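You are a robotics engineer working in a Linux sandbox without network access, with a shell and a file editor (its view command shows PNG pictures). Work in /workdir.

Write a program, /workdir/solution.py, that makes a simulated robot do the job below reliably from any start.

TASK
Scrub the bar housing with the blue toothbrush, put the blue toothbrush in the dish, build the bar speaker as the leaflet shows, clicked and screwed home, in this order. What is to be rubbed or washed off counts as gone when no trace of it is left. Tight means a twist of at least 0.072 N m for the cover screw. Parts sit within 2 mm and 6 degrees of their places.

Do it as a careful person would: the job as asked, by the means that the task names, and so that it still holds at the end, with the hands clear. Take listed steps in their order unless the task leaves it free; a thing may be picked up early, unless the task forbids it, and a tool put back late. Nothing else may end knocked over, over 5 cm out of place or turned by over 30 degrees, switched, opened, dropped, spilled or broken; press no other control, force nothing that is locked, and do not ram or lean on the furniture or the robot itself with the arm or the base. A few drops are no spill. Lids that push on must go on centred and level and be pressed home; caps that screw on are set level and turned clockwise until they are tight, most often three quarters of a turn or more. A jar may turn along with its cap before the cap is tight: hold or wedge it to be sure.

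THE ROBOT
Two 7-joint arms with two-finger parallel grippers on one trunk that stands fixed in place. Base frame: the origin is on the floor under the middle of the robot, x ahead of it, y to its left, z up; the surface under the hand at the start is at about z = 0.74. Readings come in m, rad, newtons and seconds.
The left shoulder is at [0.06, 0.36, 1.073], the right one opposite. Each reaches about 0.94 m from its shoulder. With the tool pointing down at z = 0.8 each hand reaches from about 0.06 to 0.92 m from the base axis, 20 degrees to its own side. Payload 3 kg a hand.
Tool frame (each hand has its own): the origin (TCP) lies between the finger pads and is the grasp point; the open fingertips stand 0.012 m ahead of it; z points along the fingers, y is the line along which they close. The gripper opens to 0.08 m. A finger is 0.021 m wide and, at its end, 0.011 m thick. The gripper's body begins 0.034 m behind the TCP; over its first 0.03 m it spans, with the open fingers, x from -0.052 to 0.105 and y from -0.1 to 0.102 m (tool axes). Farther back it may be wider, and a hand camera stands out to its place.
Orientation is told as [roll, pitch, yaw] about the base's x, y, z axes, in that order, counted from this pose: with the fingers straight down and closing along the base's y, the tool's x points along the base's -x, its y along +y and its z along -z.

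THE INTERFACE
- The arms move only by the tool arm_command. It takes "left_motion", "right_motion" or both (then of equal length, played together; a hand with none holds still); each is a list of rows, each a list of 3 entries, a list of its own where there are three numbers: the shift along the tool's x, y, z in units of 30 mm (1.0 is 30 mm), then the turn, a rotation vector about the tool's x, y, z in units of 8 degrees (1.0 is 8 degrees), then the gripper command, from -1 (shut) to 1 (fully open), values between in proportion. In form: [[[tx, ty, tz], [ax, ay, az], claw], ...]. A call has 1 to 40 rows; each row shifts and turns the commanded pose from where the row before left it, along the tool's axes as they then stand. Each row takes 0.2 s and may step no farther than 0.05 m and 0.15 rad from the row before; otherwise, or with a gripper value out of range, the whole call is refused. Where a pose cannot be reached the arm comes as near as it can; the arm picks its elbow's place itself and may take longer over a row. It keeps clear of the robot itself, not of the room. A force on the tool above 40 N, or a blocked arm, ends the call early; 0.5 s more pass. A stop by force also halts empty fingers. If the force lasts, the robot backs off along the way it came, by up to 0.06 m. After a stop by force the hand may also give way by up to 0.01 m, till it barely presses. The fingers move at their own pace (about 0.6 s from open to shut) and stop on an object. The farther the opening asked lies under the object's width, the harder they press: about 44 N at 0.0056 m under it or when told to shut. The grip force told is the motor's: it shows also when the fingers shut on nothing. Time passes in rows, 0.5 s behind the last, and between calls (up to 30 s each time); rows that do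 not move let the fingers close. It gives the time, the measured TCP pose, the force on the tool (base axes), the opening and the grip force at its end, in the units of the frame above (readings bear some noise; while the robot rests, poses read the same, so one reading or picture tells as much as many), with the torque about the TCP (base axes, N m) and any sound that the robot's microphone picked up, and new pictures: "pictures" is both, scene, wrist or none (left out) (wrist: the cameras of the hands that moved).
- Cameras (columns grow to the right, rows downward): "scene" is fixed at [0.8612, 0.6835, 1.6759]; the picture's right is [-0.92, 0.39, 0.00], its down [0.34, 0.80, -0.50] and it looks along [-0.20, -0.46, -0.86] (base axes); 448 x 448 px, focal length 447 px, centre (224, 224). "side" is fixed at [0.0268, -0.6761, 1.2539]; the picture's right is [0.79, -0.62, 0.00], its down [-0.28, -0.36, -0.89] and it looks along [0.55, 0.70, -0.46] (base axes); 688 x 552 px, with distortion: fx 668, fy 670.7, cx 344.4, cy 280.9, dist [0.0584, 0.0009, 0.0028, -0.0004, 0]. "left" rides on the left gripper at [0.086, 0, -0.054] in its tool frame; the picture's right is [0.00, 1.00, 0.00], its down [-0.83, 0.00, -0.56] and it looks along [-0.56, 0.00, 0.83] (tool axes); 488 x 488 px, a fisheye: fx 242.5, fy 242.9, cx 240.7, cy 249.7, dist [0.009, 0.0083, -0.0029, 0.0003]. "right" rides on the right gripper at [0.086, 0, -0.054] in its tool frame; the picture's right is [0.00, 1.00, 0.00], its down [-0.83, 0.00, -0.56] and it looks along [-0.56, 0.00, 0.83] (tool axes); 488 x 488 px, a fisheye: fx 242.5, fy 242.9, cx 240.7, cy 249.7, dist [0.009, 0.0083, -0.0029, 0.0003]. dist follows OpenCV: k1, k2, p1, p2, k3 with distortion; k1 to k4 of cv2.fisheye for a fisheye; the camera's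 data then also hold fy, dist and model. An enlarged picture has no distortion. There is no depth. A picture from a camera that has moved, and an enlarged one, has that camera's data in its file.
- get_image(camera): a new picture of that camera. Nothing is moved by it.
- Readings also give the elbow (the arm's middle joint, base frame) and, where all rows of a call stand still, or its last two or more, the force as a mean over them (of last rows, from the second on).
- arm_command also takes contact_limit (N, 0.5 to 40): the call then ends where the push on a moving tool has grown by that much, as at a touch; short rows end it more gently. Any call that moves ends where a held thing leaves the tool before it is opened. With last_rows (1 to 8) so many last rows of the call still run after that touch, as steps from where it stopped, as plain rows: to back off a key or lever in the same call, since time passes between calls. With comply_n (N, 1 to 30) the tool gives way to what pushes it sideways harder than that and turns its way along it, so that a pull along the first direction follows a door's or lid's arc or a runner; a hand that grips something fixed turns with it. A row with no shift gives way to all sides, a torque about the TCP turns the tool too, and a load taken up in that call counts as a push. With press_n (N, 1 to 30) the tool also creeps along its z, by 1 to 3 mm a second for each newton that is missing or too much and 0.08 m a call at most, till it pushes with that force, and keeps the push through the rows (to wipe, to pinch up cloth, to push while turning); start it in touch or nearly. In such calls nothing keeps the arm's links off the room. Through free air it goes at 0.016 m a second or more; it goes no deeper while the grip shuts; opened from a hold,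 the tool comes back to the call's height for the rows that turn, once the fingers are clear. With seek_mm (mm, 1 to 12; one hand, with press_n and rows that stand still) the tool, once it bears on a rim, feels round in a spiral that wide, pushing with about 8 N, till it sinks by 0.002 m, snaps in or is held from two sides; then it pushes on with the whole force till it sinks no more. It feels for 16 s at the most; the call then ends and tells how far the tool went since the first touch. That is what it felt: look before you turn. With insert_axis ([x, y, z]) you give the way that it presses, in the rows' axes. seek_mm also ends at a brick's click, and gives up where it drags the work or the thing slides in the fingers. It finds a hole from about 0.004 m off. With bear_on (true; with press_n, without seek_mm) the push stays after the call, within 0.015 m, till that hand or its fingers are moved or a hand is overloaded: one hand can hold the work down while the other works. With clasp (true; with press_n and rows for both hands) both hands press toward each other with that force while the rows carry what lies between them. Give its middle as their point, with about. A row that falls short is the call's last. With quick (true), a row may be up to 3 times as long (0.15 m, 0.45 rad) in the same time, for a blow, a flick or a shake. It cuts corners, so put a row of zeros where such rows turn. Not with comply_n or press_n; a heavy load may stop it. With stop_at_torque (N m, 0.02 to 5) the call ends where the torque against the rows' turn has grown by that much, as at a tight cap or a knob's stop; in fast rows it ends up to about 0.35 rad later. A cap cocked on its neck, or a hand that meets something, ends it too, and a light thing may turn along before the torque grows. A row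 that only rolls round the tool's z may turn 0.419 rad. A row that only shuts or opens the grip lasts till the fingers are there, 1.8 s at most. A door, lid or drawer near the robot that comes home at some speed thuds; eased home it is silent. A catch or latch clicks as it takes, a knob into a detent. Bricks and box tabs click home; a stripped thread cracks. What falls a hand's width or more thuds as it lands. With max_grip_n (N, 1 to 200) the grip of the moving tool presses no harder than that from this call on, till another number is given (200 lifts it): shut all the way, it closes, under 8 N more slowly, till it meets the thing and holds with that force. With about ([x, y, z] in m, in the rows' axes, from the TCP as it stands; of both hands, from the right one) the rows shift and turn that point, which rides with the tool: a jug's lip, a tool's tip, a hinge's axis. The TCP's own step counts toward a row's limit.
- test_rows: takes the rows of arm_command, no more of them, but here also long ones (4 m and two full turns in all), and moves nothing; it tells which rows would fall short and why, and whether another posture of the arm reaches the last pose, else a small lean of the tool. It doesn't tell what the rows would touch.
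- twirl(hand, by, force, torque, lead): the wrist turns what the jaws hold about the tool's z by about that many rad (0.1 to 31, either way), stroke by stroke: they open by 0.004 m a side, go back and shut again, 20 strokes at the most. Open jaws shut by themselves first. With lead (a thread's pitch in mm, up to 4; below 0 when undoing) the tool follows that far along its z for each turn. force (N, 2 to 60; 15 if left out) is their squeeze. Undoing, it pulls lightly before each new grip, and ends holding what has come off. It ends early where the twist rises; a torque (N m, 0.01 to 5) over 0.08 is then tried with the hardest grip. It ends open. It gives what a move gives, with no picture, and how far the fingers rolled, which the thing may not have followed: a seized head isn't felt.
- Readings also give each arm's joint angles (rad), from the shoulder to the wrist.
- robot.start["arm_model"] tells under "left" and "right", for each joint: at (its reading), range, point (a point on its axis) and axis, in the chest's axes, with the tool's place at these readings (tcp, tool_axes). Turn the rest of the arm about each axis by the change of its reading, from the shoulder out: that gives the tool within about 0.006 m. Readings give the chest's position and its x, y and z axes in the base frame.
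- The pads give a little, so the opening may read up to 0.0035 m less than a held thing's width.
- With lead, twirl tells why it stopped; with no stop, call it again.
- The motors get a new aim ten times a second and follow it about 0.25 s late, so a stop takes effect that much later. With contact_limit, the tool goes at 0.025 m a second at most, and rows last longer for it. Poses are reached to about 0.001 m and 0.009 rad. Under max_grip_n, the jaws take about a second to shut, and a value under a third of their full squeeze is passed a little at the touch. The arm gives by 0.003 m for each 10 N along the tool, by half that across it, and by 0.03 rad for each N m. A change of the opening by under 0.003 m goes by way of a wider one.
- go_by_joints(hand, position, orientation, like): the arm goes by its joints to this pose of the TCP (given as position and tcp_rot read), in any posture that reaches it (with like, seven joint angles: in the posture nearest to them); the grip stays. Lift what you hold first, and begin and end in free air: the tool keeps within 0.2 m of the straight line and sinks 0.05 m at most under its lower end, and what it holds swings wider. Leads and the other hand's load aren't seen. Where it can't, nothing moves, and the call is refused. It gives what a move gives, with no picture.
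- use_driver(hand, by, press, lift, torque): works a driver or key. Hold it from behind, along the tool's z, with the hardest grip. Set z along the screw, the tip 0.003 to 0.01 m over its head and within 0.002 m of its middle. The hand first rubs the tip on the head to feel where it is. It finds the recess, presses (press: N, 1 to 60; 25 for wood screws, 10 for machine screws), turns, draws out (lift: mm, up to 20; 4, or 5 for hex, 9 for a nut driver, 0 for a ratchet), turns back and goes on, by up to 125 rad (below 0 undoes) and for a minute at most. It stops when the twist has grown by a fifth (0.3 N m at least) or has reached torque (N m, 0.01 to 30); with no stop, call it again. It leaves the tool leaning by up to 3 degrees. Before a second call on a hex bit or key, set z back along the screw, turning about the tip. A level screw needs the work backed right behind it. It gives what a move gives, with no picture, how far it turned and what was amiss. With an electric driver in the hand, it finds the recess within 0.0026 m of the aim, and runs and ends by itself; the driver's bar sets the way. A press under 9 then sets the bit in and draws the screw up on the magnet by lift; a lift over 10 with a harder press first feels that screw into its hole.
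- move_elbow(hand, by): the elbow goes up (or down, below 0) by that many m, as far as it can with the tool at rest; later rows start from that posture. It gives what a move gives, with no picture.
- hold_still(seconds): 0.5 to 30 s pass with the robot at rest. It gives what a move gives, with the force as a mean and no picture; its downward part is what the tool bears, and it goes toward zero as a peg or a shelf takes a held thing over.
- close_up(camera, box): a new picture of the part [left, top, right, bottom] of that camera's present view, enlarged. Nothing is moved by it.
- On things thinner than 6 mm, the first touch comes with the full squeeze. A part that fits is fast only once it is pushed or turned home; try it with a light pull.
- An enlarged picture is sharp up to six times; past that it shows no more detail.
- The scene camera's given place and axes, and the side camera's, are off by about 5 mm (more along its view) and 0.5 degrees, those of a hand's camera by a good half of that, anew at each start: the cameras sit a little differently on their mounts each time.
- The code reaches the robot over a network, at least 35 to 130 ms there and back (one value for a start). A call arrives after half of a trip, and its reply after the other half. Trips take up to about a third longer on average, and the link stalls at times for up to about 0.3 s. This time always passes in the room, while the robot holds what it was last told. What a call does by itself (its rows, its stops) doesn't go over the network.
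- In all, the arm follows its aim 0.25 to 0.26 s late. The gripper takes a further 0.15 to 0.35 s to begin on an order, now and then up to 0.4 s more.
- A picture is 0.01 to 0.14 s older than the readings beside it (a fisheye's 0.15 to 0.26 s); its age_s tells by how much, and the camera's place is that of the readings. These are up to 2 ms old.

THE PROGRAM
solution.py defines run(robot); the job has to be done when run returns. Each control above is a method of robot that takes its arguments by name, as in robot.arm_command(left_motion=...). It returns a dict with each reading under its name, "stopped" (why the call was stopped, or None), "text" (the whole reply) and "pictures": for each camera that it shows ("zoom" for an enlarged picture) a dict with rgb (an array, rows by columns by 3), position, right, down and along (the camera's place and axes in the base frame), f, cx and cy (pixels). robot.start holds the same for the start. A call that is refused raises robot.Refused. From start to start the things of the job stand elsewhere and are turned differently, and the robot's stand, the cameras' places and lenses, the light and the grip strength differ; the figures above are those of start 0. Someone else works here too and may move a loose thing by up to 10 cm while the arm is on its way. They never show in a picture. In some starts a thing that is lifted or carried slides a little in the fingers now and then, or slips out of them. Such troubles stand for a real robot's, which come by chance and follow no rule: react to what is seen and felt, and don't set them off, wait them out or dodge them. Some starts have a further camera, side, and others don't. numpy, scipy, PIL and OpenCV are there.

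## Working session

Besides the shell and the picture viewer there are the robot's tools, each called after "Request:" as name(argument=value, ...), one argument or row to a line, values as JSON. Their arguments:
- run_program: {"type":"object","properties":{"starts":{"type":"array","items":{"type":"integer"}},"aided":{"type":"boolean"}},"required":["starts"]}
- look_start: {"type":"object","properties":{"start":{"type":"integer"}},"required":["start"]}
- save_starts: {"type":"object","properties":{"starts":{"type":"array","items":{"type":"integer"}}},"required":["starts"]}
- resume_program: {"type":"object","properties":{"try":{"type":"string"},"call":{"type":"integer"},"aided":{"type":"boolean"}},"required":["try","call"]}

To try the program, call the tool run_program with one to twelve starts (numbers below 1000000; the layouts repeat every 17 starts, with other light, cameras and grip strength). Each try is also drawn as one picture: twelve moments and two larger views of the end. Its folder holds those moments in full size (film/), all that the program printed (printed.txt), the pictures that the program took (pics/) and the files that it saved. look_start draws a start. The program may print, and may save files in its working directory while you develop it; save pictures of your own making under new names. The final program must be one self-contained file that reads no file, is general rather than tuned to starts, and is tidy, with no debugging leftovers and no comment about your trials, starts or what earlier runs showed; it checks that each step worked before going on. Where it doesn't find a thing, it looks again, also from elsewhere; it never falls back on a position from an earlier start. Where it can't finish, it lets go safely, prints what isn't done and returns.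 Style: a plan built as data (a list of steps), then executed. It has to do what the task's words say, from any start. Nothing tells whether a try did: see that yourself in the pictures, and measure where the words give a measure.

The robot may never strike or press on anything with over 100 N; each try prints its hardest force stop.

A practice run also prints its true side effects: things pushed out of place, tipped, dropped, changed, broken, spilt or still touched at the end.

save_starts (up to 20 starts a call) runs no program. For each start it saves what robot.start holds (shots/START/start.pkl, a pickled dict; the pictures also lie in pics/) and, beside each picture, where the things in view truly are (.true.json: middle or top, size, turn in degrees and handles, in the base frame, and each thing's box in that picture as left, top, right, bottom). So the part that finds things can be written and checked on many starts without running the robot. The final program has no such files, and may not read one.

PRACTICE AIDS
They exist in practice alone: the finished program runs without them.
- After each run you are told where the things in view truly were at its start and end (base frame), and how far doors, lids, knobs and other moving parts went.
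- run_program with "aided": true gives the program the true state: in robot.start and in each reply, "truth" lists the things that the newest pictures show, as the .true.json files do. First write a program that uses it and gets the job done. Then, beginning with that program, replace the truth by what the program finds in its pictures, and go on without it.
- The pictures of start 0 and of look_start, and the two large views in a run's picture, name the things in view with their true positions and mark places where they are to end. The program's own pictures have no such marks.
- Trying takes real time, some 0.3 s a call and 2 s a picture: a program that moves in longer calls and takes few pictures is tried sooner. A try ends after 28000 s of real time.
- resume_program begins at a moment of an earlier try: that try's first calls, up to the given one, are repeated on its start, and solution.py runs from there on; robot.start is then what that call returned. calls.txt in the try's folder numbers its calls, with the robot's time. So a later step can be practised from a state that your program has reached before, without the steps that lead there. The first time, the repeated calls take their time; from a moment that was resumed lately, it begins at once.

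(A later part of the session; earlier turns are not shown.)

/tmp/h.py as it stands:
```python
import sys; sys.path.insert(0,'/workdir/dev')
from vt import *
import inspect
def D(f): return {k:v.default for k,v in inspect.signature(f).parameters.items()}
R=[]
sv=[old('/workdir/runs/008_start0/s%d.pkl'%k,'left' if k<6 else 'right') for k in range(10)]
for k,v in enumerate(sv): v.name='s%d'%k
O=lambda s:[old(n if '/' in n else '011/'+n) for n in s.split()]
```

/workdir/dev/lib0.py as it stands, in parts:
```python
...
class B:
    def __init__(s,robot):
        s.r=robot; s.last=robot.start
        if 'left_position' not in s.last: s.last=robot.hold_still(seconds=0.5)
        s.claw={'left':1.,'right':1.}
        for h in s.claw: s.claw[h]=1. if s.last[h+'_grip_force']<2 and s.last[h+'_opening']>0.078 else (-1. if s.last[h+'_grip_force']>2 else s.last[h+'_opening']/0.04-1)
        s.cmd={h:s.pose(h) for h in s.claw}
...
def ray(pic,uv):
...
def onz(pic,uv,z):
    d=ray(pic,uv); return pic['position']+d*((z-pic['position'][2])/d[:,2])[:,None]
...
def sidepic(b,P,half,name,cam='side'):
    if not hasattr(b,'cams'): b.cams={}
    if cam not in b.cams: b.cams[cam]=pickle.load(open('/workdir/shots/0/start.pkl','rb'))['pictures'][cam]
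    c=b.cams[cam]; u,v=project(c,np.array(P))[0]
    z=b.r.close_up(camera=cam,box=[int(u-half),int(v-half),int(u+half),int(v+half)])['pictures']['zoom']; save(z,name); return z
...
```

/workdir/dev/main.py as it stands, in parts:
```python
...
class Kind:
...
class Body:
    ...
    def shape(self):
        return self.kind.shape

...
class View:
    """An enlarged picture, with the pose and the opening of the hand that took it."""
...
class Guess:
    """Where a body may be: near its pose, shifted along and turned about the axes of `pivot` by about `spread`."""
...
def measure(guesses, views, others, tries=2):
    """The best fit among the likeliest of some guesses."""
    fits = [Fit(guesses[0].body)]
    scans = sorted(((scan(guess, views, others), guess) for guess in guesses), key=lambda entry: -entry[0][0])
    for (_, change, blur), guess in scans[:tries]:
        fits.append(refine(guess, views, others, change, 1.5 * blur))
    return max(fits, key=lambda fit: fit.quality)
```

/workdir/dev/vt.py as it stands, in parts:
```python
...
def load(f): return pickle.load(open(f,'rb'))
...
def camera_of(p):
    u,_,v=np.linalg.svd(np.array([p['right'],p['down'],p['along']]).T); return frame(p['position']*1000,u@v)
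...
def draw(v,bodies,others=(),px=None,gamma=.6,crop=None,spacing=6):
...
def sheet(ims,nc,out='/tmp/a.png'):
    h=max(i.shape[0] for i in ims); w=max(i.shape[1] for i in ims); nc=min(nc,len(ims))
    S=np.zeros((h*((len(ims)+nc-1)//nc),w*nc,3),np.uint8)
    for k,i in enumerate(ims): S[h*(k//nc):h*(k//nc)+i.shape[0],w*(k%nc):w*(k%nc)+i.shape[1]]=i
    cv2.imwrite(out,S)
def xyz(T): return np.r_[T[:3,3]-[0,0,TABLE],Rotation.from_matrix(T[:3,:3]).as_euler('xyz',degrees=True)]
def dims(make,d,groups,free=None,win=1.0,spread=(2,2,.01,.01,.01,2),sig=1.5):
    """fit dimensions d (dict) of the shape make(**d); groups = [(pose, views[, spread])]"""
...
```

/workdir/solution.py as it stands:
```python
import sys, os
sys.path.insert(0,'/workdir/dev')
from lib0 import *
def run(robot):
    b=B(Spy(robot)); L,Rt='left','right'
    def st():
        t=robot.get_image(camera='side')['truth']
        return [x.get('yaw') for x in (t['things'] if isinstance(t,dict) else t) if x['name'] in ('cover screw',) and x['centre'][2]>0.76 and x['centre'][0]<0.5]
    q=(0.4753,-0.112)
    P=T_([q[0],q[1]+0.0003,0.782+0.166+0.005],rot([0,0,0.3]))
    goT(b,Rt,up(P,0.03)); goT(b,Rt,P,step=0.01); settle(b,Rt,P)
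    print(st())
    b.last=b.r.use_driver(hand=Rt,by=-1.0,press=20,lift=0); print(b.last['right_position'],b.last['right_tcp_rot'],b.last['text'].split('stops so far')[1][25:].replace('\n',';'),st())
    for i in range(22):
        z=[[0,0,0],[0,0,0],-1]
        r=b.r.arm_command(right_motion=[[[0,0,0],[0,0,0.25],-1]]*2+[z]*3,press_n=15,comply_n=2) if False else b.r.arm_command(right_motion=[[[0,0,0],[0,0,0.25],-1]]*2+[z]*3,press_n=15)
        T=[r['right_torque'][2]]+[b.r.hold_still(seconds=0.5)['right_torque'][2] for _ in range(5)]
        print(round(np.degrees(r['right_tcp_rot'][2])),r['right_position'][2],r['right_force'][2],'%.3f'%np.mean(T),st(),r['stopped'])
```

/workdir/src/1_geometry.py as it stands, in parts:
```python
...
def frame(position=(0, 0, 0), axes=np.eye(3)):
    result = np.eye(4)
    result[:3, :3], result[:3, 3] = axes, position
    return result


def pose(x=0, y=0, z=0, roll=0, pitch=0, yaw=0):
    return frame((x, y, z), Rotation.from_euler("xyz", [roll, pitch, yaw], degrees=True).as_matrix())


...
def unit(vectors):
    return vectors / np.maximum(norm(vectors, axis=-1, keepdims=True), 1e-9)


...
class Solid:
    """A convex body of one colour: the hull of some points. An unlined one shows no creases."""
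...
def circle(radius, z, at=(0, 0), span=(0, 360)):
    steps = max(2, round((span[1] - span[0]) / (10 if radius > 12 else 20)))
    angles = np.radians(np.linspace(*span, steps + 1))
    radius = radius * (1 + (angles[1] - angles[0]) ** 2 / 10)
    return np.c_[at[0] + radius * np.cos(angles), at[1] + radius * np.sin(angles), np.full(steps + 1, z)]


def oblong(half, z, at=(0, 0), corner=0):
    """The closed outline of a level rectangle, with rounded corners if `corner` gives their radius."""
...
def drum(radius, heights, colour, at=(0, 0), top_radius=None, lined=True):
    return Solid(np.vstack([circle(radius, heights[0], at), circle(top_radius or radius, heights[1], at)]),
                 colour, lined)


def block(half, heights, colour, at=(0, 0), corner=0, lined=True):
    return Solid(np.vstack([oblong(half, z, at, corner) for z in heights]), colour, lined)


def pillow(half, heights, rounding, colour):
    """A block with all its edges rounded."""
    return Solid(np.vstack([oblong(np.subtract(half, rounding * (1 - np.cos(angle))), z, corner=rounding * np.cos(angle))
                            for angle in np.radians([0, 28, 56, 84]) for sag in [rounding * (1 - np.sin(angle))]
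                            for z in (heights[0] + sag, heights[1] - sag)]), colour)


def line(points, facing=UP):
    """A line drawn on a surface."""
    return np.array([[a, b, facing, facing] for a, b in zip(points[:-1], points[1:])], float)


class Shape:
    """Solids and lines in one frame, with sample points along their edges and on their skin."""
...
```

View /tmp/a.png

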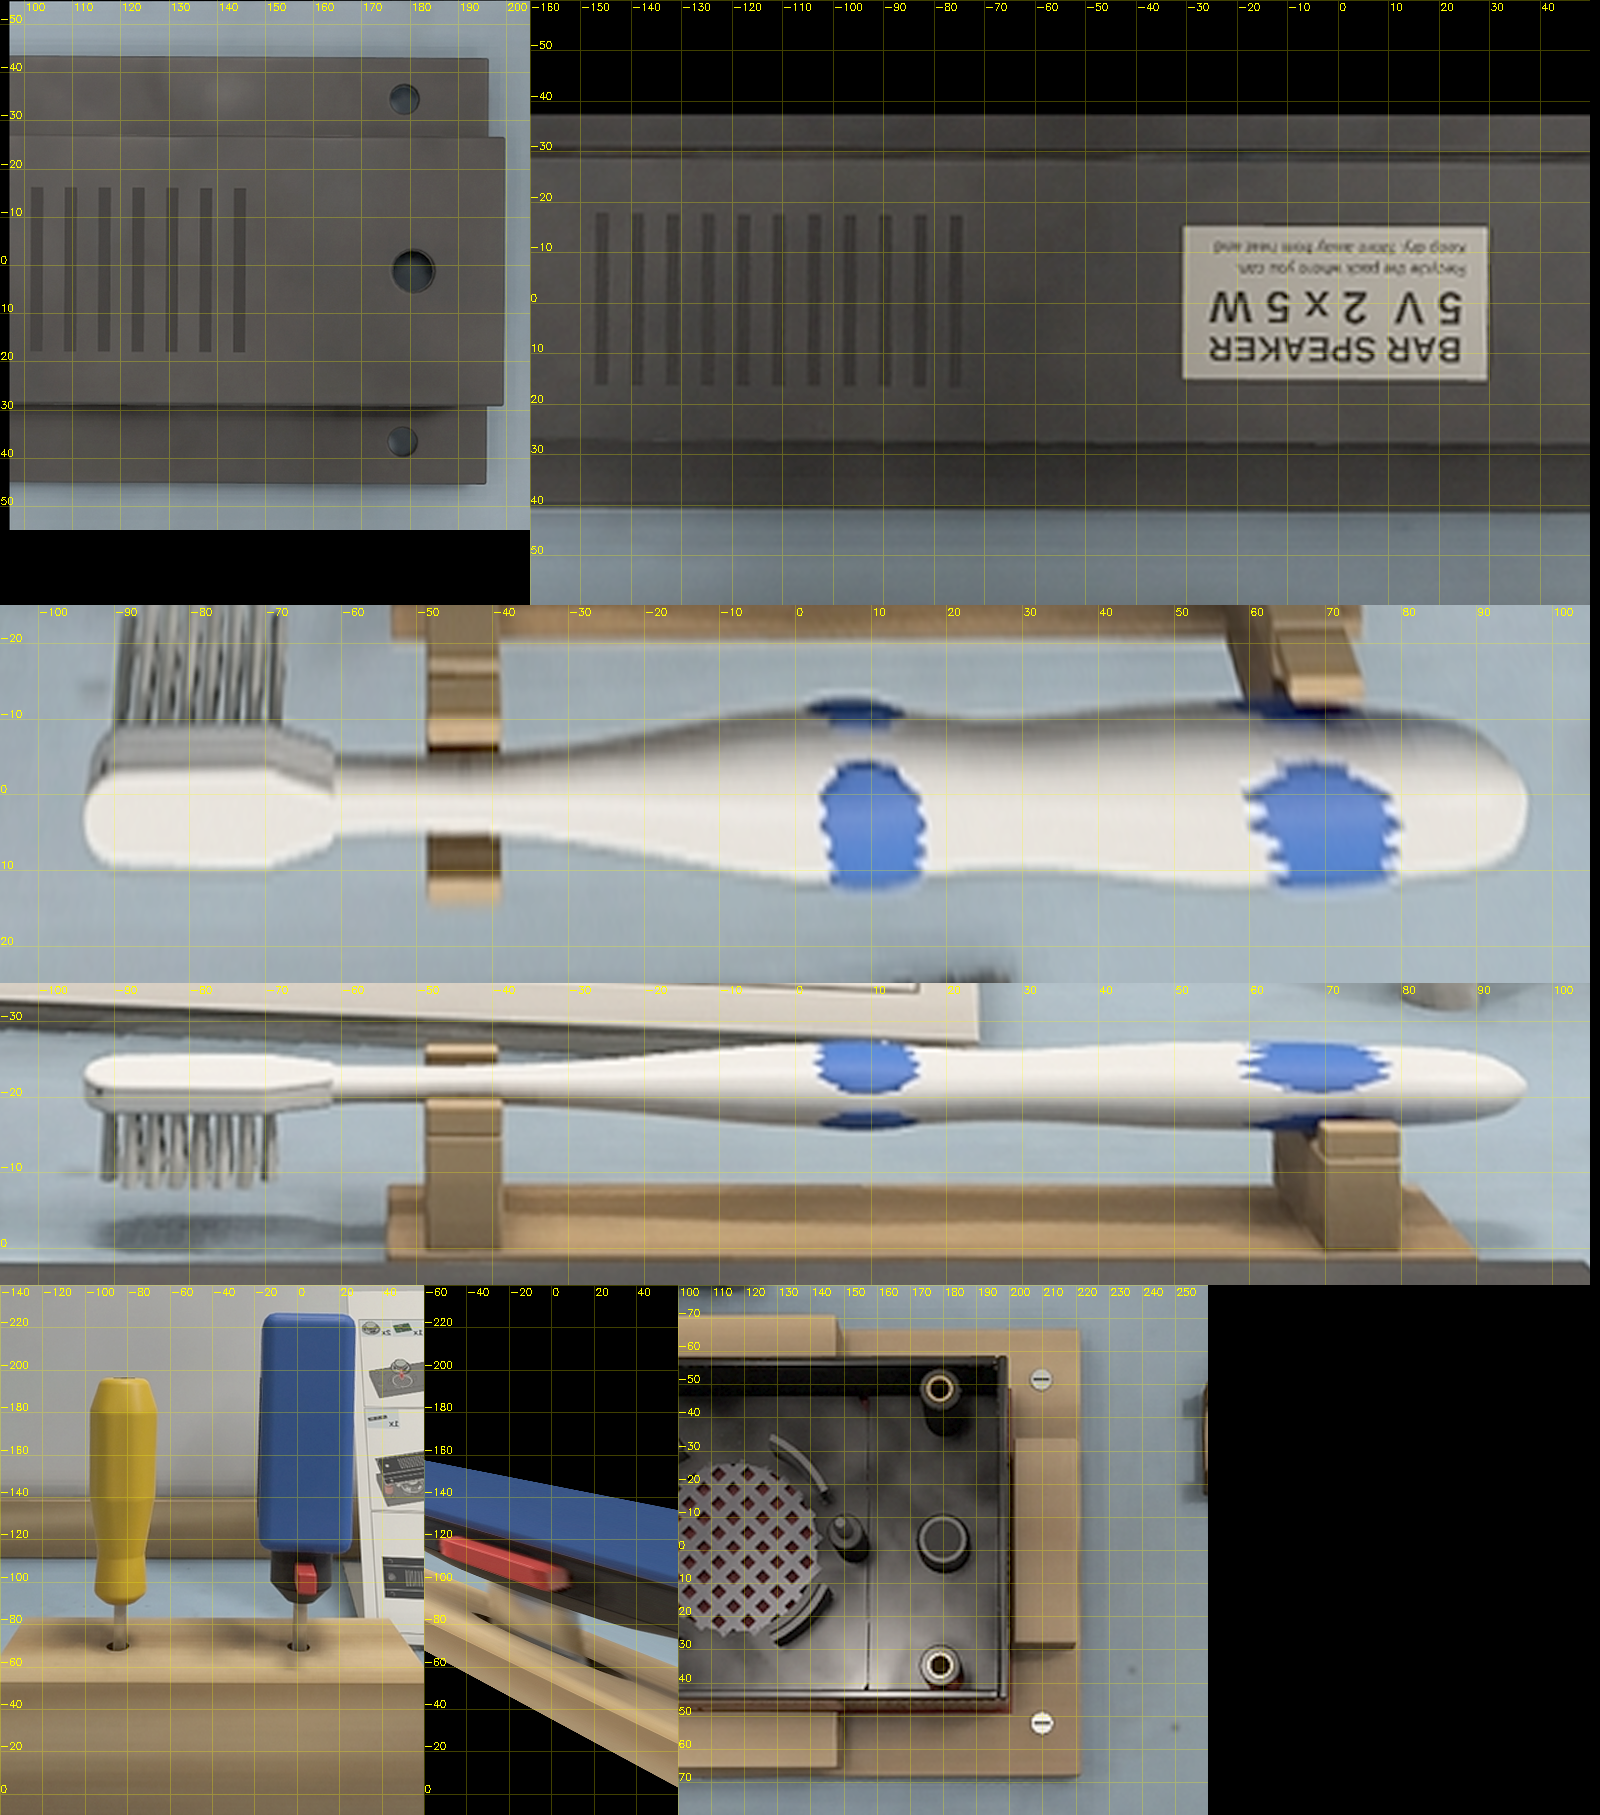

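```bash
cd /workdir; cat > /tmp/t.py <<'E'
exec(open('/tmp/h.py').read())
def dish(a=36,b=122,h=15,w=3,a0=33): return Shape(Solid(np.vstack([oblong((a0,b-a+a0),0,corner=11),oblong((a,b),h,corner=14)]),'w'),line(oblong((a-w,b-w),h,corner=11)))
r=dims(dish,D(dish),[(pose(775,-15,TABLE),O('dish_t br_h')+[sv[5],sv[7]])],win=1.5); R+=[(r[0][0],r[0][1][::2])]
def bl(a,b,h): return Shape(block((a,b),(0,h),'t'))
r=dims(bl,dict(a=35,b=95,h=70),[(pose(720,-265,TABLE),O('tool_s tool_t')+[sv[7],sv[9]])],win=2); R+=[(r[0][0],r[0][1][::2])]
r=dims(bl,dict(a=14,b=95,h=14),[(pose(624,-280,TABLE),O('bat_s plug_s')+sv[6:])],win=2); R+=[(r[0][0],r[0][1][2:3])]
def ch(a,b,h,w,f): return Shape(block((a,b),(0,f),'t',lined=False),*[block((w/2,b),(0,h),'t',(s*(a-w/2),0)) for s in (-1,1)])
r=dims(ch,dict(a=16,b=20,h=14,w=14,f=2),[(pose(480,-330,TABLE),O('fix_s fix_t')+sv[8:9])],win=1.5); R+=[(r[0][0],r[0][1][:1])]
r=dims(ch,dict(a=12.5,b=25,h=10,w=5,f=3),[(pose(480,-236,TABLE),O('bd_s bd_t fix_t')+sv[6:7])],win=1.5); R+=[(r[0][0],r[0][1][2:3])]
r=dims(ch,dict(a=14,b=85,h=9.8,w=5,f=3),[(pose(480,415,TABLE),O('rail_t gas_s gas_t')+sv[0:1])],win=1.5); R+=[(r[0][0],r[0][1][:1])]
def ed(a=21,b=21,z0=116,z1=226,nr=14,n0=97,n1=92,sr=3,bx=-36,bz=108,bw=4,bh=4,br=26,pa=12,p0=130,p1=180):
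    return Shape(pillow((a,b),(z0,z1),4,'b'),Solid(np.vstack([circle(13,z0)*(nr/13,nr/13,1),circle(13,n0)*(nr/13,nr/13,1),circle(7,n1)]),'d',False),drum(sr,(70,n1),'g',lined=False),block(((br-bx)/2,bw),(bz-bh,bz+bh),'r',((br+bx)/2,0)))
r=dims(ed,D(ed),[(pose(719.5,-223,TABLE),O('029/tool_s 029/tool_s2 029/tool_t 029/tool_t2 tool_s tool_t')+[sv[7]],(2,2,.01,1,1,3))],free='a b z0 z1 nr sr bx bz bw bh'.split(),win=2); R+=[(r[0][0],r[0][1][:4])]
ims=[draw(v,[b],px=330,spacing=7) for b,vs in R for v in vs]
ims+=[draw(v,[],px=330) for v in O('029/a0 029/a1 029/a2')]
sheet(ims,5)
E
python3 /tmp/t.py && cat runs/012_start0/solution.py | head -20
```

```text
a=35.01(0.10), b=119.70(0.13), h=16.14(0.09), w=0.12(0.12), a0=31.56(0.22) | support 0.70 [774.37 -14.48   0.    -0.01  -0.01  -0.18]
a=35.14(0.06), b=94.92(0.11), h=69.76(0.11) | support 0.67 [ 720.02 -264.54   -0.01   -0.      0.01    0.2 ]
a=13.80(0.06), b=93.96(0.16), h=12.09(0.08) | support 0.71 [ 625.34 -279.91    0.01   -0.01   -0.     -0.08]
a=16.01(0.06), b=19.97(0.06), h=15.58(0.10), w=13.71(0.09), f=2.00(1.50) | support 0.76 [ 480.65 -324.83   -0.     -0.      0.      0.18]
a=12.76(0.06), b=27.75(0.43), h=9.91(0.08), w=5.56(0.09), f=3.00(1.50) | support 0.46 [ 480.56 -235.57    0.     -0.      0.      0.27]
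a=15.93(0.03), b=84.90(0.22), h=9.67(0.04), w=5.76(0.05), f=3.00(1.50) | support 0.66 [480.12 415.12  -0.     0.     0.     0.09]
a=20.55(0.07), b=20.65(0.07), z0=116.61(0.19), z1=225.95(0.16), nr=14.13(0.12), sr=3.27(0.11), bx=-35.03(0.19), bz=107.56(0.17), bw=3.56(0.09), bh=5.70(0.16) | support 0.59 [ 718.29 -223.59   -0.03   -1.32    1.61    3.82]
import sys, os
sys.path.insert(0,'/workdir/dev')
from lib0 import *
def run(robot):
    b=B(robot); L,Rt='left','right'
    b.go(Rt,[0.45,-0.4,1.07])
    b.go(L,[0.3128,0.15,0.88],rot([0,-0.7,0])); print(b.err(L))
    p,R=view_pose([0.76,0.229,0.758],0.25)
    print(robot.test_rows(left_motion=b.rows(L,p,R)))
    r=b.go(L,p,R); print(r['text'],{k:v for k,v in r.items() if k not in('text',) and not k.startswith(('left','right'))})
    b.cmd[L]=b.pose(L)
    r=b.go(L,[0.6,0.1,1.0],rot([0,0,0])); print(b.err(L))
    b.go(L,[0.78,0.06,1.06],rot([0,-0.75,0]));print(b.err(L))
    b.last=robot.hold_still(seconds=1)
    r=robot.get_image(camera=L); r['pictures'][L]['hand']=L; save(r['pictures'][L],'leaf')
    for k,box in enumerate(([120,190,200,270],[200,130,280,210],[280,130,360,210])):
        save(robot.close_up(camera=L,box=box)['pictures']['zoom'],f'leaf{k}')
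```

View /tmp/a.png

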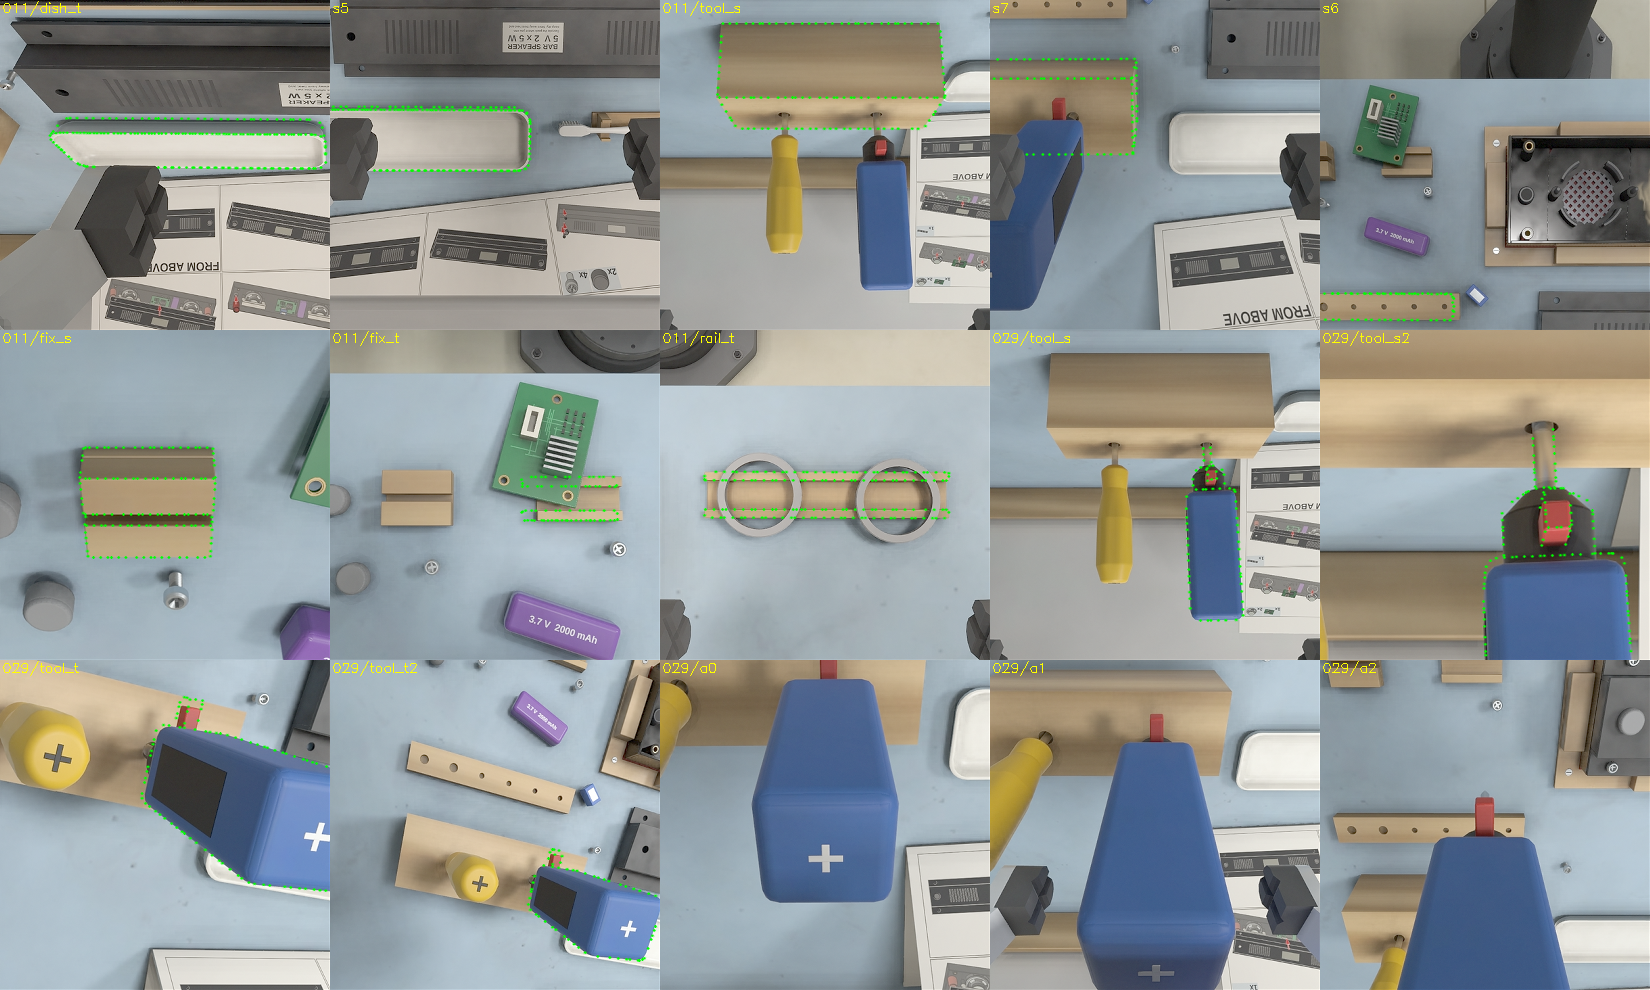

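```bash
cd /workdir; cat > /tmp/t.py <<'E'
exec(open('/tmp/h.py').read())
def ed(a=21,b=21,z0=117,z1=226,nr=14,n0=99,n1=92,sr=3.2,bx=-33,bz=107.5,bw=3.8,bh=5,br=22,pa=12,p0=128,p1=180,cl=6,cw=1.1,rr=4):
    cross=np.array([(s*x,t*y,z1) for s,t,q in ((1,1,1),(-1,1,-1),(-1,-1,1),(1,-1,-1)) for x,y in [(cl,cw),(cw,cw),(cw,cl)][::q]]+[(cl,cw,z1)])
    return Shape(pillow((a,b),(z0,z1),rr,'b'),Solid(np.vstack([circle(13,z0)*(nr/13,nr/13,1),circle(13,n0)*(nr/13,nr/13,1),circle(7,n1)]),'d',False),drum(sr,(70,n1),'g',lined=False),block(((br-bx)/2,bw),(bz-bh,bz+bh),'r',((br+bx)/2,0)),line(cross),*[line(np.array([(-pa,s*b,p0),(pa,s*b,p0),(pa,s*b,p1),(-pa,s*b,p1),(-pa,s*b,p0)]),(0,s,0)) for s in (-1,1)])
r=dims(ed,D(ed),[(pose(719.5,-223,TABLE),O('029/tool_s 029/tool_s2 029/tool_t 029/tool_t2 029/a0 029/a1'),(2,2,.01,1,1,3))],free='a b z0 z1 nr sr bx bz bw bh pa p0 p1 cl cw rr'.split(),win=2.5,sig=3); R+=[(r[0][0],r[0][1][1:])]
ims=[draw(v,[b],px=400,spacing=7) for b,vs in R for v in vs]
v=O('029/a3')[0]; print(xyz(v.tool)); ims+=[draw(v,[],px=400)]
st=load('/workdir/shots/0/start.pkl')
for c in ('scene','left'): ims.append(cv2.resize(st['pictures'][c]['rgb'][...,::-1],(400,400)))
sheet(ims,4)
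E
python3 /tmp/t.py
```

```text
a=19.36(0.12), b=20.45(0.07), z0=119.69(0.13), z1=224.62(0.15), nr=13.97(0.11), sr=3.78(0.15), bx=-34.37(0.24), bz=108.02(0.17), bw=3.80(0.09), bh=5.86(0.15), pa=11.59(0.19), p0=123.59(0.53), p1=178.46(1.92), cl=4.45(0.51), cw=0.05(0.13), rr=-0.86(0.34) | support 0.48 [ 719.12 -220.93   -0.06    0.1     0.75    4.13]
[  68.   -626.2   435.45    0.01  -83.05 -128.02]
```

View /tmp/a.png

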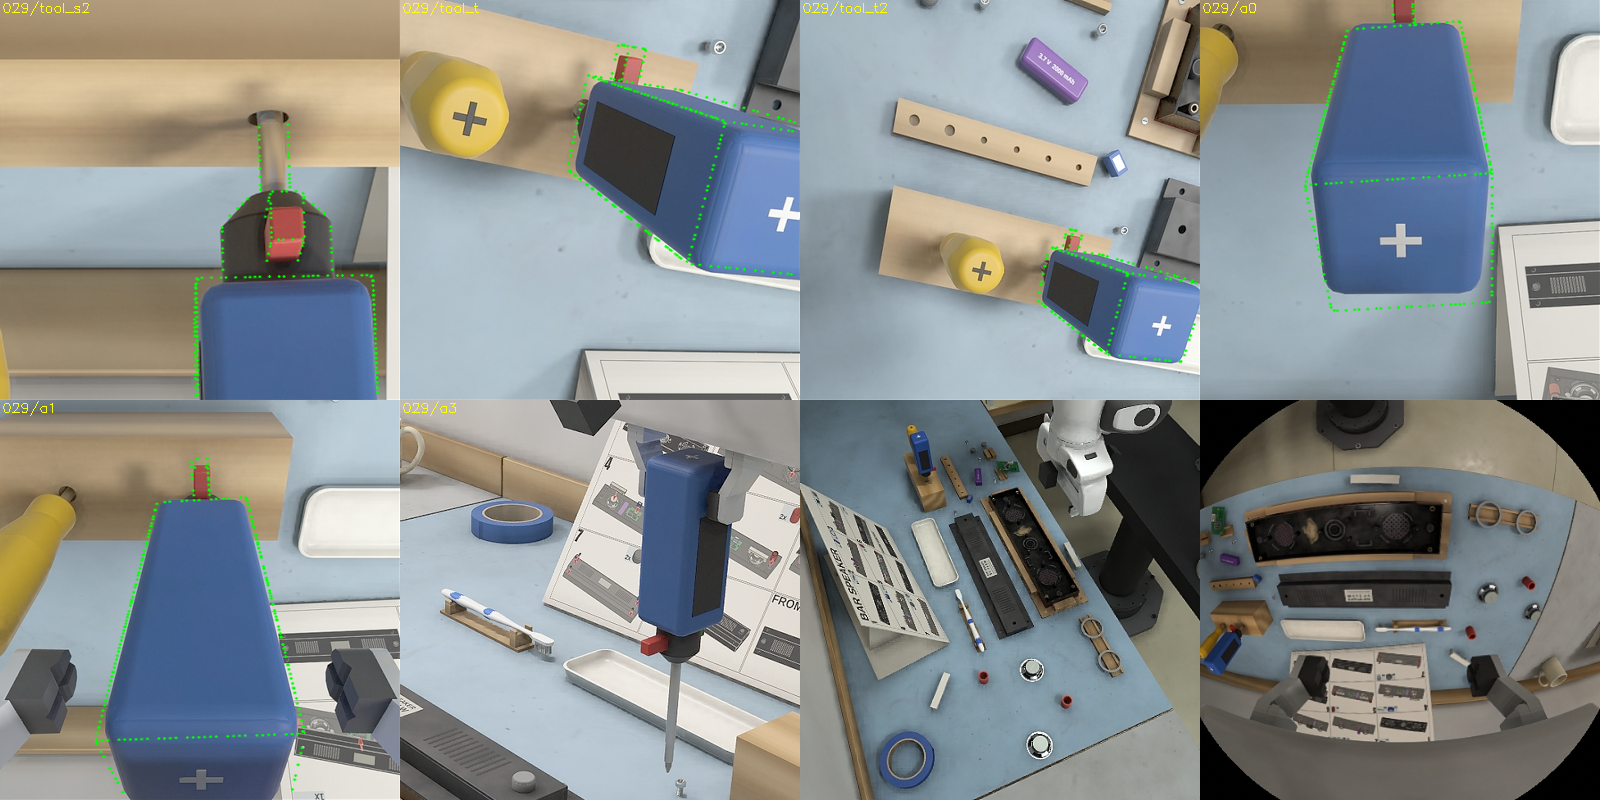

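```bash
cd /workdir; cat > /tmp/t.py <<'E'
exec(open('/tmp/h.py').read())
import lib0
a=lib0.onz(sv[3].raw,[198*1.22,218*1.22],.74)[0]*1000; b=lib0.onz(sv[7].raw,[198*1.22,270*1.22],.74)[0]*1000
print(a,b,norm(a-b)); u=unit(a-b)
st=load('/workdir/shots/0/start.pkl')['pictures']['scene']; d=lib0.ray(st,[68,252])[0]; o=st['position']*1000
t=((a-o)@u)/(d@u); top=o+t*d; print(top,top-a,norm(top-a),np.degrees(np.arctan2(top[2]-740,norm((top-a)[:2]))))
def leaf(w=norm(a-b)/2,dx=norm((top-a)[:2]),h=top[2]-740): return Shape(Solid([(x,s*w,z) for s in (-1,1) for x,z in ((0,0),(dx,h),(dx+2,0))],'w'))
T=pose(*(a+b)/2,yaw=np.degrees(np.arctan2(-u[0],u[1])))
vs=O('tool_s br_t br_s dish_t 029/tool_t 029/tool_s')+[sv[3],sv[5],sv[7]]
r=dims(leaf,D(leaf),[(T,vs)],win=5,sig=10); r=dims(leaf,{k:v for k,v in zip(D(leaf),(r[0][0].shape.corners.max(0)[1],r[0][0].shape.corners.max(0)[0]-2,r[0][0].shape.corners.max(0)[2]))},[(r[0][0].pose,vs)],win=3,sig=10)
ims=[draw(v,[r[0][0]],px=330,spacing=7) for v in vs[:3]+vs[6:7]]
v=View(st,Eye(np.eye(4),np.zeros(3)),camera_of(st),80); v.hand=[]; ims.append(draw(v,[r[0][0]],px=330*488//448)[:330,:330])
def ed(a=21,b=21,z0=118,z1=226,nr=14,n0=99,n1=92,sr=3.3,bx=-33,bz=108,bw=3.8,bh=5.5,br=22,pa=12,p0=125,p1=182,cl=5,cw=1,rr=5):
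    cross=np.array([(s*x,t*y,z1) for s,t,q in ((1,1,1),(-1,1,-1),(-1,-1,1),(1,-1,-1)) for x,y in [(cl,cw),(cw,cw),(cw,cl)][::q]]+[(cl,cw,z1)])
    return Shape(pillow((a,b),(z0,z1),rr,'b'),Solid(np.vstack([circle(13,z0)*(nr/13,nr/13,1),circle(13,n0)*(nr/13,nr/13,1),circle(7,n1)]),'d',False),drum(sr,(70,n1),'g',lined=False),block(((br-bx)/2,bw),(bz-bh,bz+bh),'r',((br+bx)/2,0)),line(cross),*[line(np.array([(-pa,s*b,p0),(pa,s*b,p0),(pa,s*b,p1),(-pa,s*b,p1),(-pa,s*b,p0)]),(0,s,0)) for s in (-1,1)])
for c in 'bdgr': COLOURS[c]=[(-9,9)]*3
vs=O('029/tool_s 029/tool_s2 029/tool_t 029/tool_t2 029/a0 029/a1')
T=pose(720,-223,TABLE); f=measure([Guess(Body(Kind('e',ed()),T),(1,1,.01,1.5,1.5,3),T@pose(z=70))],vs,[]); print(xyz(f.body.pose),f.edges)
f=measure([Guess(f.body,(.5,.5,.5,.5,.5,1),T@pose(z=70))],vs,[]); print(xyz(f.body.pose),f.edges)
r=dims(ed,D(ed),[(f.body.pose,vs,(2,2,.01,1,1,3))],free='a b z0 z1 nr sr bx bz bw bh pa p0 p1 cl cw rr'.split(),win=1.2,sig=1)
ims+=[draw(v,[r[0][0]],px=330,spacing=7) for v in vs[1:]]
sheet(ims,5)
E
python3 /tmp/t.py
```

```text
[826.7863 266.8237 740.    ] [ 880.98   -152.2898  740.    ] 422.6027287908409
[ 967.8651  285.066  1025.1875] [141.0789  18.2423 285.1875] 318.69722847131123 63.489674466010484
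w=210.05(0.09), dx=159.40(3.65), h=304.57(7.36) | support 0.55 [855.177   57.8741  -0.0313  -0.0268  -0.0152   7.0191]
w=210.12(0.10), dx=159.41(3.98), h=305.21(7.53) | support 0.55 [855.2155  57.8369  -0.0681  -0.0551  -0.033    6.9777]
[ 721.868  -220.4143    0.0015    0.2847   -0.0272    3.1213] 0.3871426674605599
[ 722.7811 -220.2185    0.2384    0.3565   -0.4385    3.0506] 0.400989363128011
a=19.47(0.12), b=20.47(0.10), z0=119.46(0.17), z1=225.55(0.14), nr=13.86(0.15), sr=4.09(0.18), bx=-30.14(0.20), bz=106.33(0.17), bw=3.97(0.10), bh=6.04(0.15), pa=11.39(0.18), p0=123.21(0.52), p1=182.05(0.97), cl=4.90(0.53), cw=0.83(0.26), rr=-0.12(0.11) | support 0.49 [ 718.9188 -220.5286    0.1437    0.2443    0.8093    3.8415]
```

View /tmp/a.png

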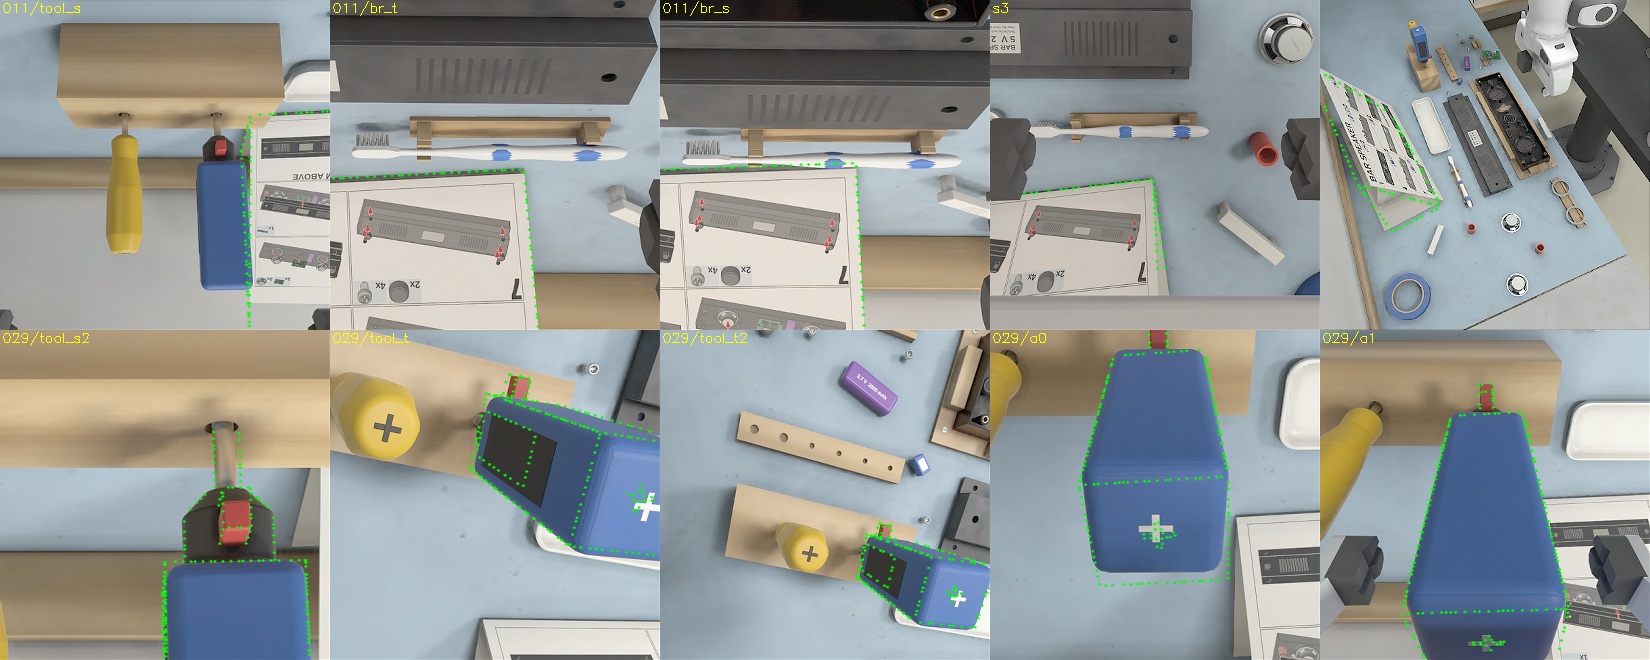

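```bash
cd /workdir; cat runs/029_start0/solution.py | head -30; ls -la runs/029_start0/*.pkl
```

```text
import sys, os
sys.path.insert(0,'/workdir/dev')
from lib0 import *
def run(robot):
    b=B(Spy(robot)); L,Rt='left','right'
    b.claw[Rt]=1
    b.go(Rt,[0.55,-0.2,1.05])
    t=robot.get_image(camera='right')['truth']
    for x in (t['things'] if isinstance(t,dict) else t): print(x)
    G=GG(0,0,0)
    P=T_([0.7185,-0.223,0.945],R0)
    b.go(Rt,P[:3,3]+[0,0,0.08]); still(b,Rt,[0.72,-0.223,0.95],0.1,'a0')
    goT(b,Rt,P,step=0.005,contact_limit=4); settle(b,Rt,P,verbose=True); still(b,Rt,[0.72,-0.223,0.90],0.15,'a1')
    b.go(Rt,claw=-1,max_grip_n=200); short(b.last,Rt,'grip')
    b.go(Rt,P[:3,3]+[0,0,0.1],step=0.01); short(b.last,Rt,'up')
    b.go(Rt,[0.55,-0.22,1.05]); short(b.last,Rt,'up')
    still(b,Rt,b.pose(Rt)[0]-[0,0,0.12],0.15,'a2')
    sidepic(b,b.pose(Rt)[0]-[0,0,0.09],130,'a3')
    t=robot.get_image(camera='side')['truth']
    for x in (t['things'] if isinstance(t,dict) else t): 
        if 'electric' in x['name']: print(x)
-rw-r--r-- 1 agent agent  717501 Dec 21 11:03 runs/029_start0/a0.pkl
-rw-r--r-- 1 agent agent  717501 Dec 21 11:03 runs/029_start0/a1.pkl
-rw-r--r-- 1 agent agent  717511 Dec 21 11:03 runs/029_start0/a2.pkl
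-rw-r--r-- 1 agent agent 1131592 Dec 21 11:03 runs/029_start0/a3.pkl
-rw-r--r-- 1 agent agent  715348 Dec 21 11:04 runs/029_start0/tool_s.pkl
-rw-r--r-- 1 agent agent  715348 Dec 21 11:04 runs/029_start0/tool_s2.pkl
-rw-r--r-- 1 agent agent  715348 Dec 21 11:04 runs/029_start0/tool_t.pkl
-rw-r--r-- 1 agent agent  715348 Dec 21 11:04 runs/029_start0/tool_t2.pkl
```

```bash
cd /workdir; cat > /tmp/t.py <<'E'
exec(open('/tmp/h.py').read())
def tri(obs):
    A=np.zeros((3,3)); b=np.zeros(3); rs=[]
    for v,uv in obs:
        C=v.camera; d=unit(C[:3,:3]@np.r_[(np.array(uv)-v.centre)/v.focal,1]); M=np.eye(3)-np.outer(d,d); A+=M; b+=M@C[:3,3]; rs.append((M,C[:3,3]))
    p=np.linalg.solve(A,b); print(p-[0,0,740],[round(norm(M@(p-c)),1) for M,c in rs]); return p
vs=O('029/tool_s 029/tool_s2 029/tool_t 029/tool_t2 029/a0 029/a1'); k=1.22
top=tri([(vs[2],(385*k,214*k)),(vs[3],(361*k,325*k)),(vs[4],(200*k,240*k)),(vs[5],(201*k,379*k))])
def ed(a=21,b=21,z0=118,z1=226,nr=14,n0=99,n1=92,sr=3.3,bx=-31,bz=108,bw=3.8,bh=5.5,br=22,pa=12,p0=125,p1=192,cl=6,cw=1,rr=5):
    cross=np.array([(s*x,t*y,z1) for s,t,q in ((1,1,1),(-1,1,-1),(-1,-1,1),(1,-1,-1)) for x,y in [(cl,cw),(cw,cw),(cw,cl)][::q]]+[(cl,cw,z1)])
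    return Shape(pillow((a,b),(z0,z1),rr,'b'),Solid(np.vstack([circle(13,z0)*(nr/13,nr/13,1),circle(13,n0)*(nr/13,nr/13,1),circle(7,n1)]),'d',False),drum(sr,(70,n1),'g',lined=False),block(((br-bx)/2,bw),(bz-bh,bz+bh),'r',((br+bx)/2,0)),line(cross),*[line(np.array([(-pa,s*b,p0),(pa,s*b,p0),(pa,s*b,p1),(-pa,s*b,p1),(-pa,s*b,p0)]),(0,s,0)) for s in (-1,1)])
d=(top-[720,-222.5,810])/156; T=frame(top,pose(roll=-np.degrees(d[1]),pitch=np.degrees(d[0]))[:3,:3])@pose(z=-226); print(xyz(T))
r=dims(ed,D(ed),[(T,vs,(.3,.3,.01,.3,.3,1))],free='a b z0 z1 nr sr bx bz bw bh pa p0 p1 cl cw'.split(),win=1.5,sig=2)
sheet([draw(v,[r[0][0]],px=330,spacing=7) for v in vs[1:]],5)
E
python3 /tmp/t.py
```

```text
[ 722.7  -220.61  226.57] [np.float64(2.7), np.float64(2.3), np.float64(3.5), np.float64(1.8)]
[ 718.79 -223.35    0.62   -0.69    0.99    0.  ]
a=20.12(0.09), b=21.75(0.06), z0=117.57(0.12), z1=225.33(0.14), nr=14.34(0.14), sr=4.14(0.19), bx=-30.80(0.23), bz=107.89(0.16), bw=4.04(0.09), bh=3.98(0.14), pa=12.76(0.12), p0=126.33(0.54), p1=191.79(1.52), cl=2.98(2.00), cw=0.22(0.24) | support 0.46 [ 719.18 -220.24    0.61    0.39    0.97    4.26]
```

View /tmp/a.png

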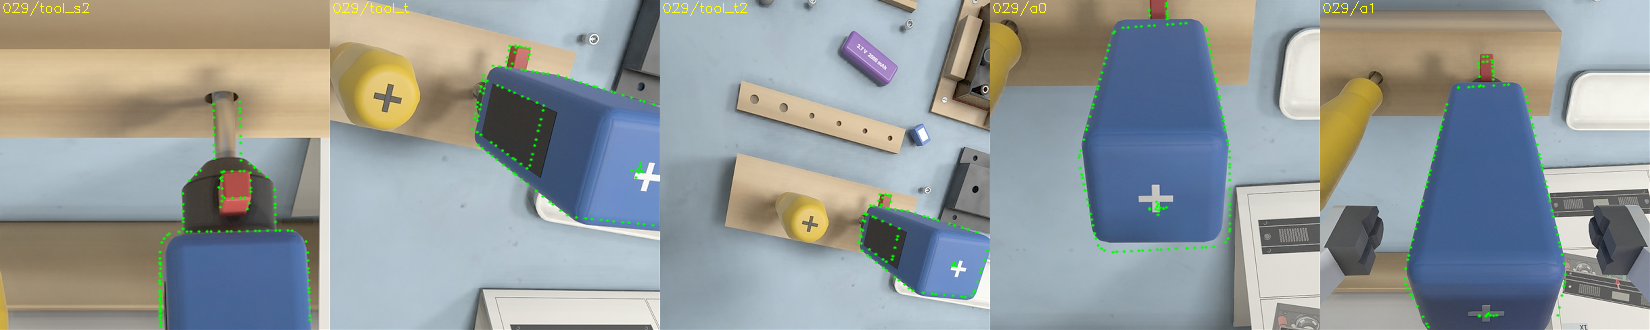

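```bash
cd /workdir; sed -i '/^top=tri/d; /^d=(top/,$d' /tmp/t.py; cat >> /tmp/t.py <<'E'
def P(top):
    d=(top-[720,-222.5,810])/156; return frame(top,pose(roll=-np.degrees(d[1]),pitch=np.degrees(d[0]))[:3,:3])@pose(z=-226)
def onz(v,uv,z):
    C=v.camera; d=C[:3,:3]@np.r_[(np.array(uv)-v.centre)/v.focal,1]; return C[:3,3]+d*(z-C[2,3])/d[2]
t1=onz(vs[2],(385*k,214*k),966); t2=tri([(vs[4],(200*k,240*k)),(vs[5],(201*k,379*k))]); print(t1,onz(vs[3],(361*k,325*k),966))
r=dims(ed,{**D(ed),'p1':200},[(P(t1),vs[:4],(.3,.3,.01,.3,.3,1)),(P(t2),vs[4:],(.3,.3,.01,.3,.3,1))],free='a b z0 z1 nr sr bx bz bw bh pa p0 p1 cl cw'.split(),win=1.5,sig=2)
sheet([draw(v,[b],px=330,spacing=7) for b,vs in r for v in vs][1:],5)
E
python3 /tmp/t.py
```

```text
[ 718.5  -222.09  226.96] [np.float64(0.1), np.float64(0.1)]
[ 724.56 -217.24  966.  ] [ 724.31 -217.77  966.  ]
a=20.65(0.07), b=20.61(0.04), z0=117.90(0.10), z1=225.71(0.11), nr=14.28(0.13), sr=3.33(0.11), bx=-31.08(0.22), bz=107.97(0.16), bw=3.98(0.09), bh=3.96(0.14), pa=13.16(0.11), p0=121.66(0.49), p1=194.98(0.29), cl=5.06(0.15), cw=1.14(0.08) | support 0.77 [ 718.36 -223.67    0.19   -1.45    1.71    4.5 ] [ 719.7  -222.52    0.94   -0.12   -0.23    0.11]
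```

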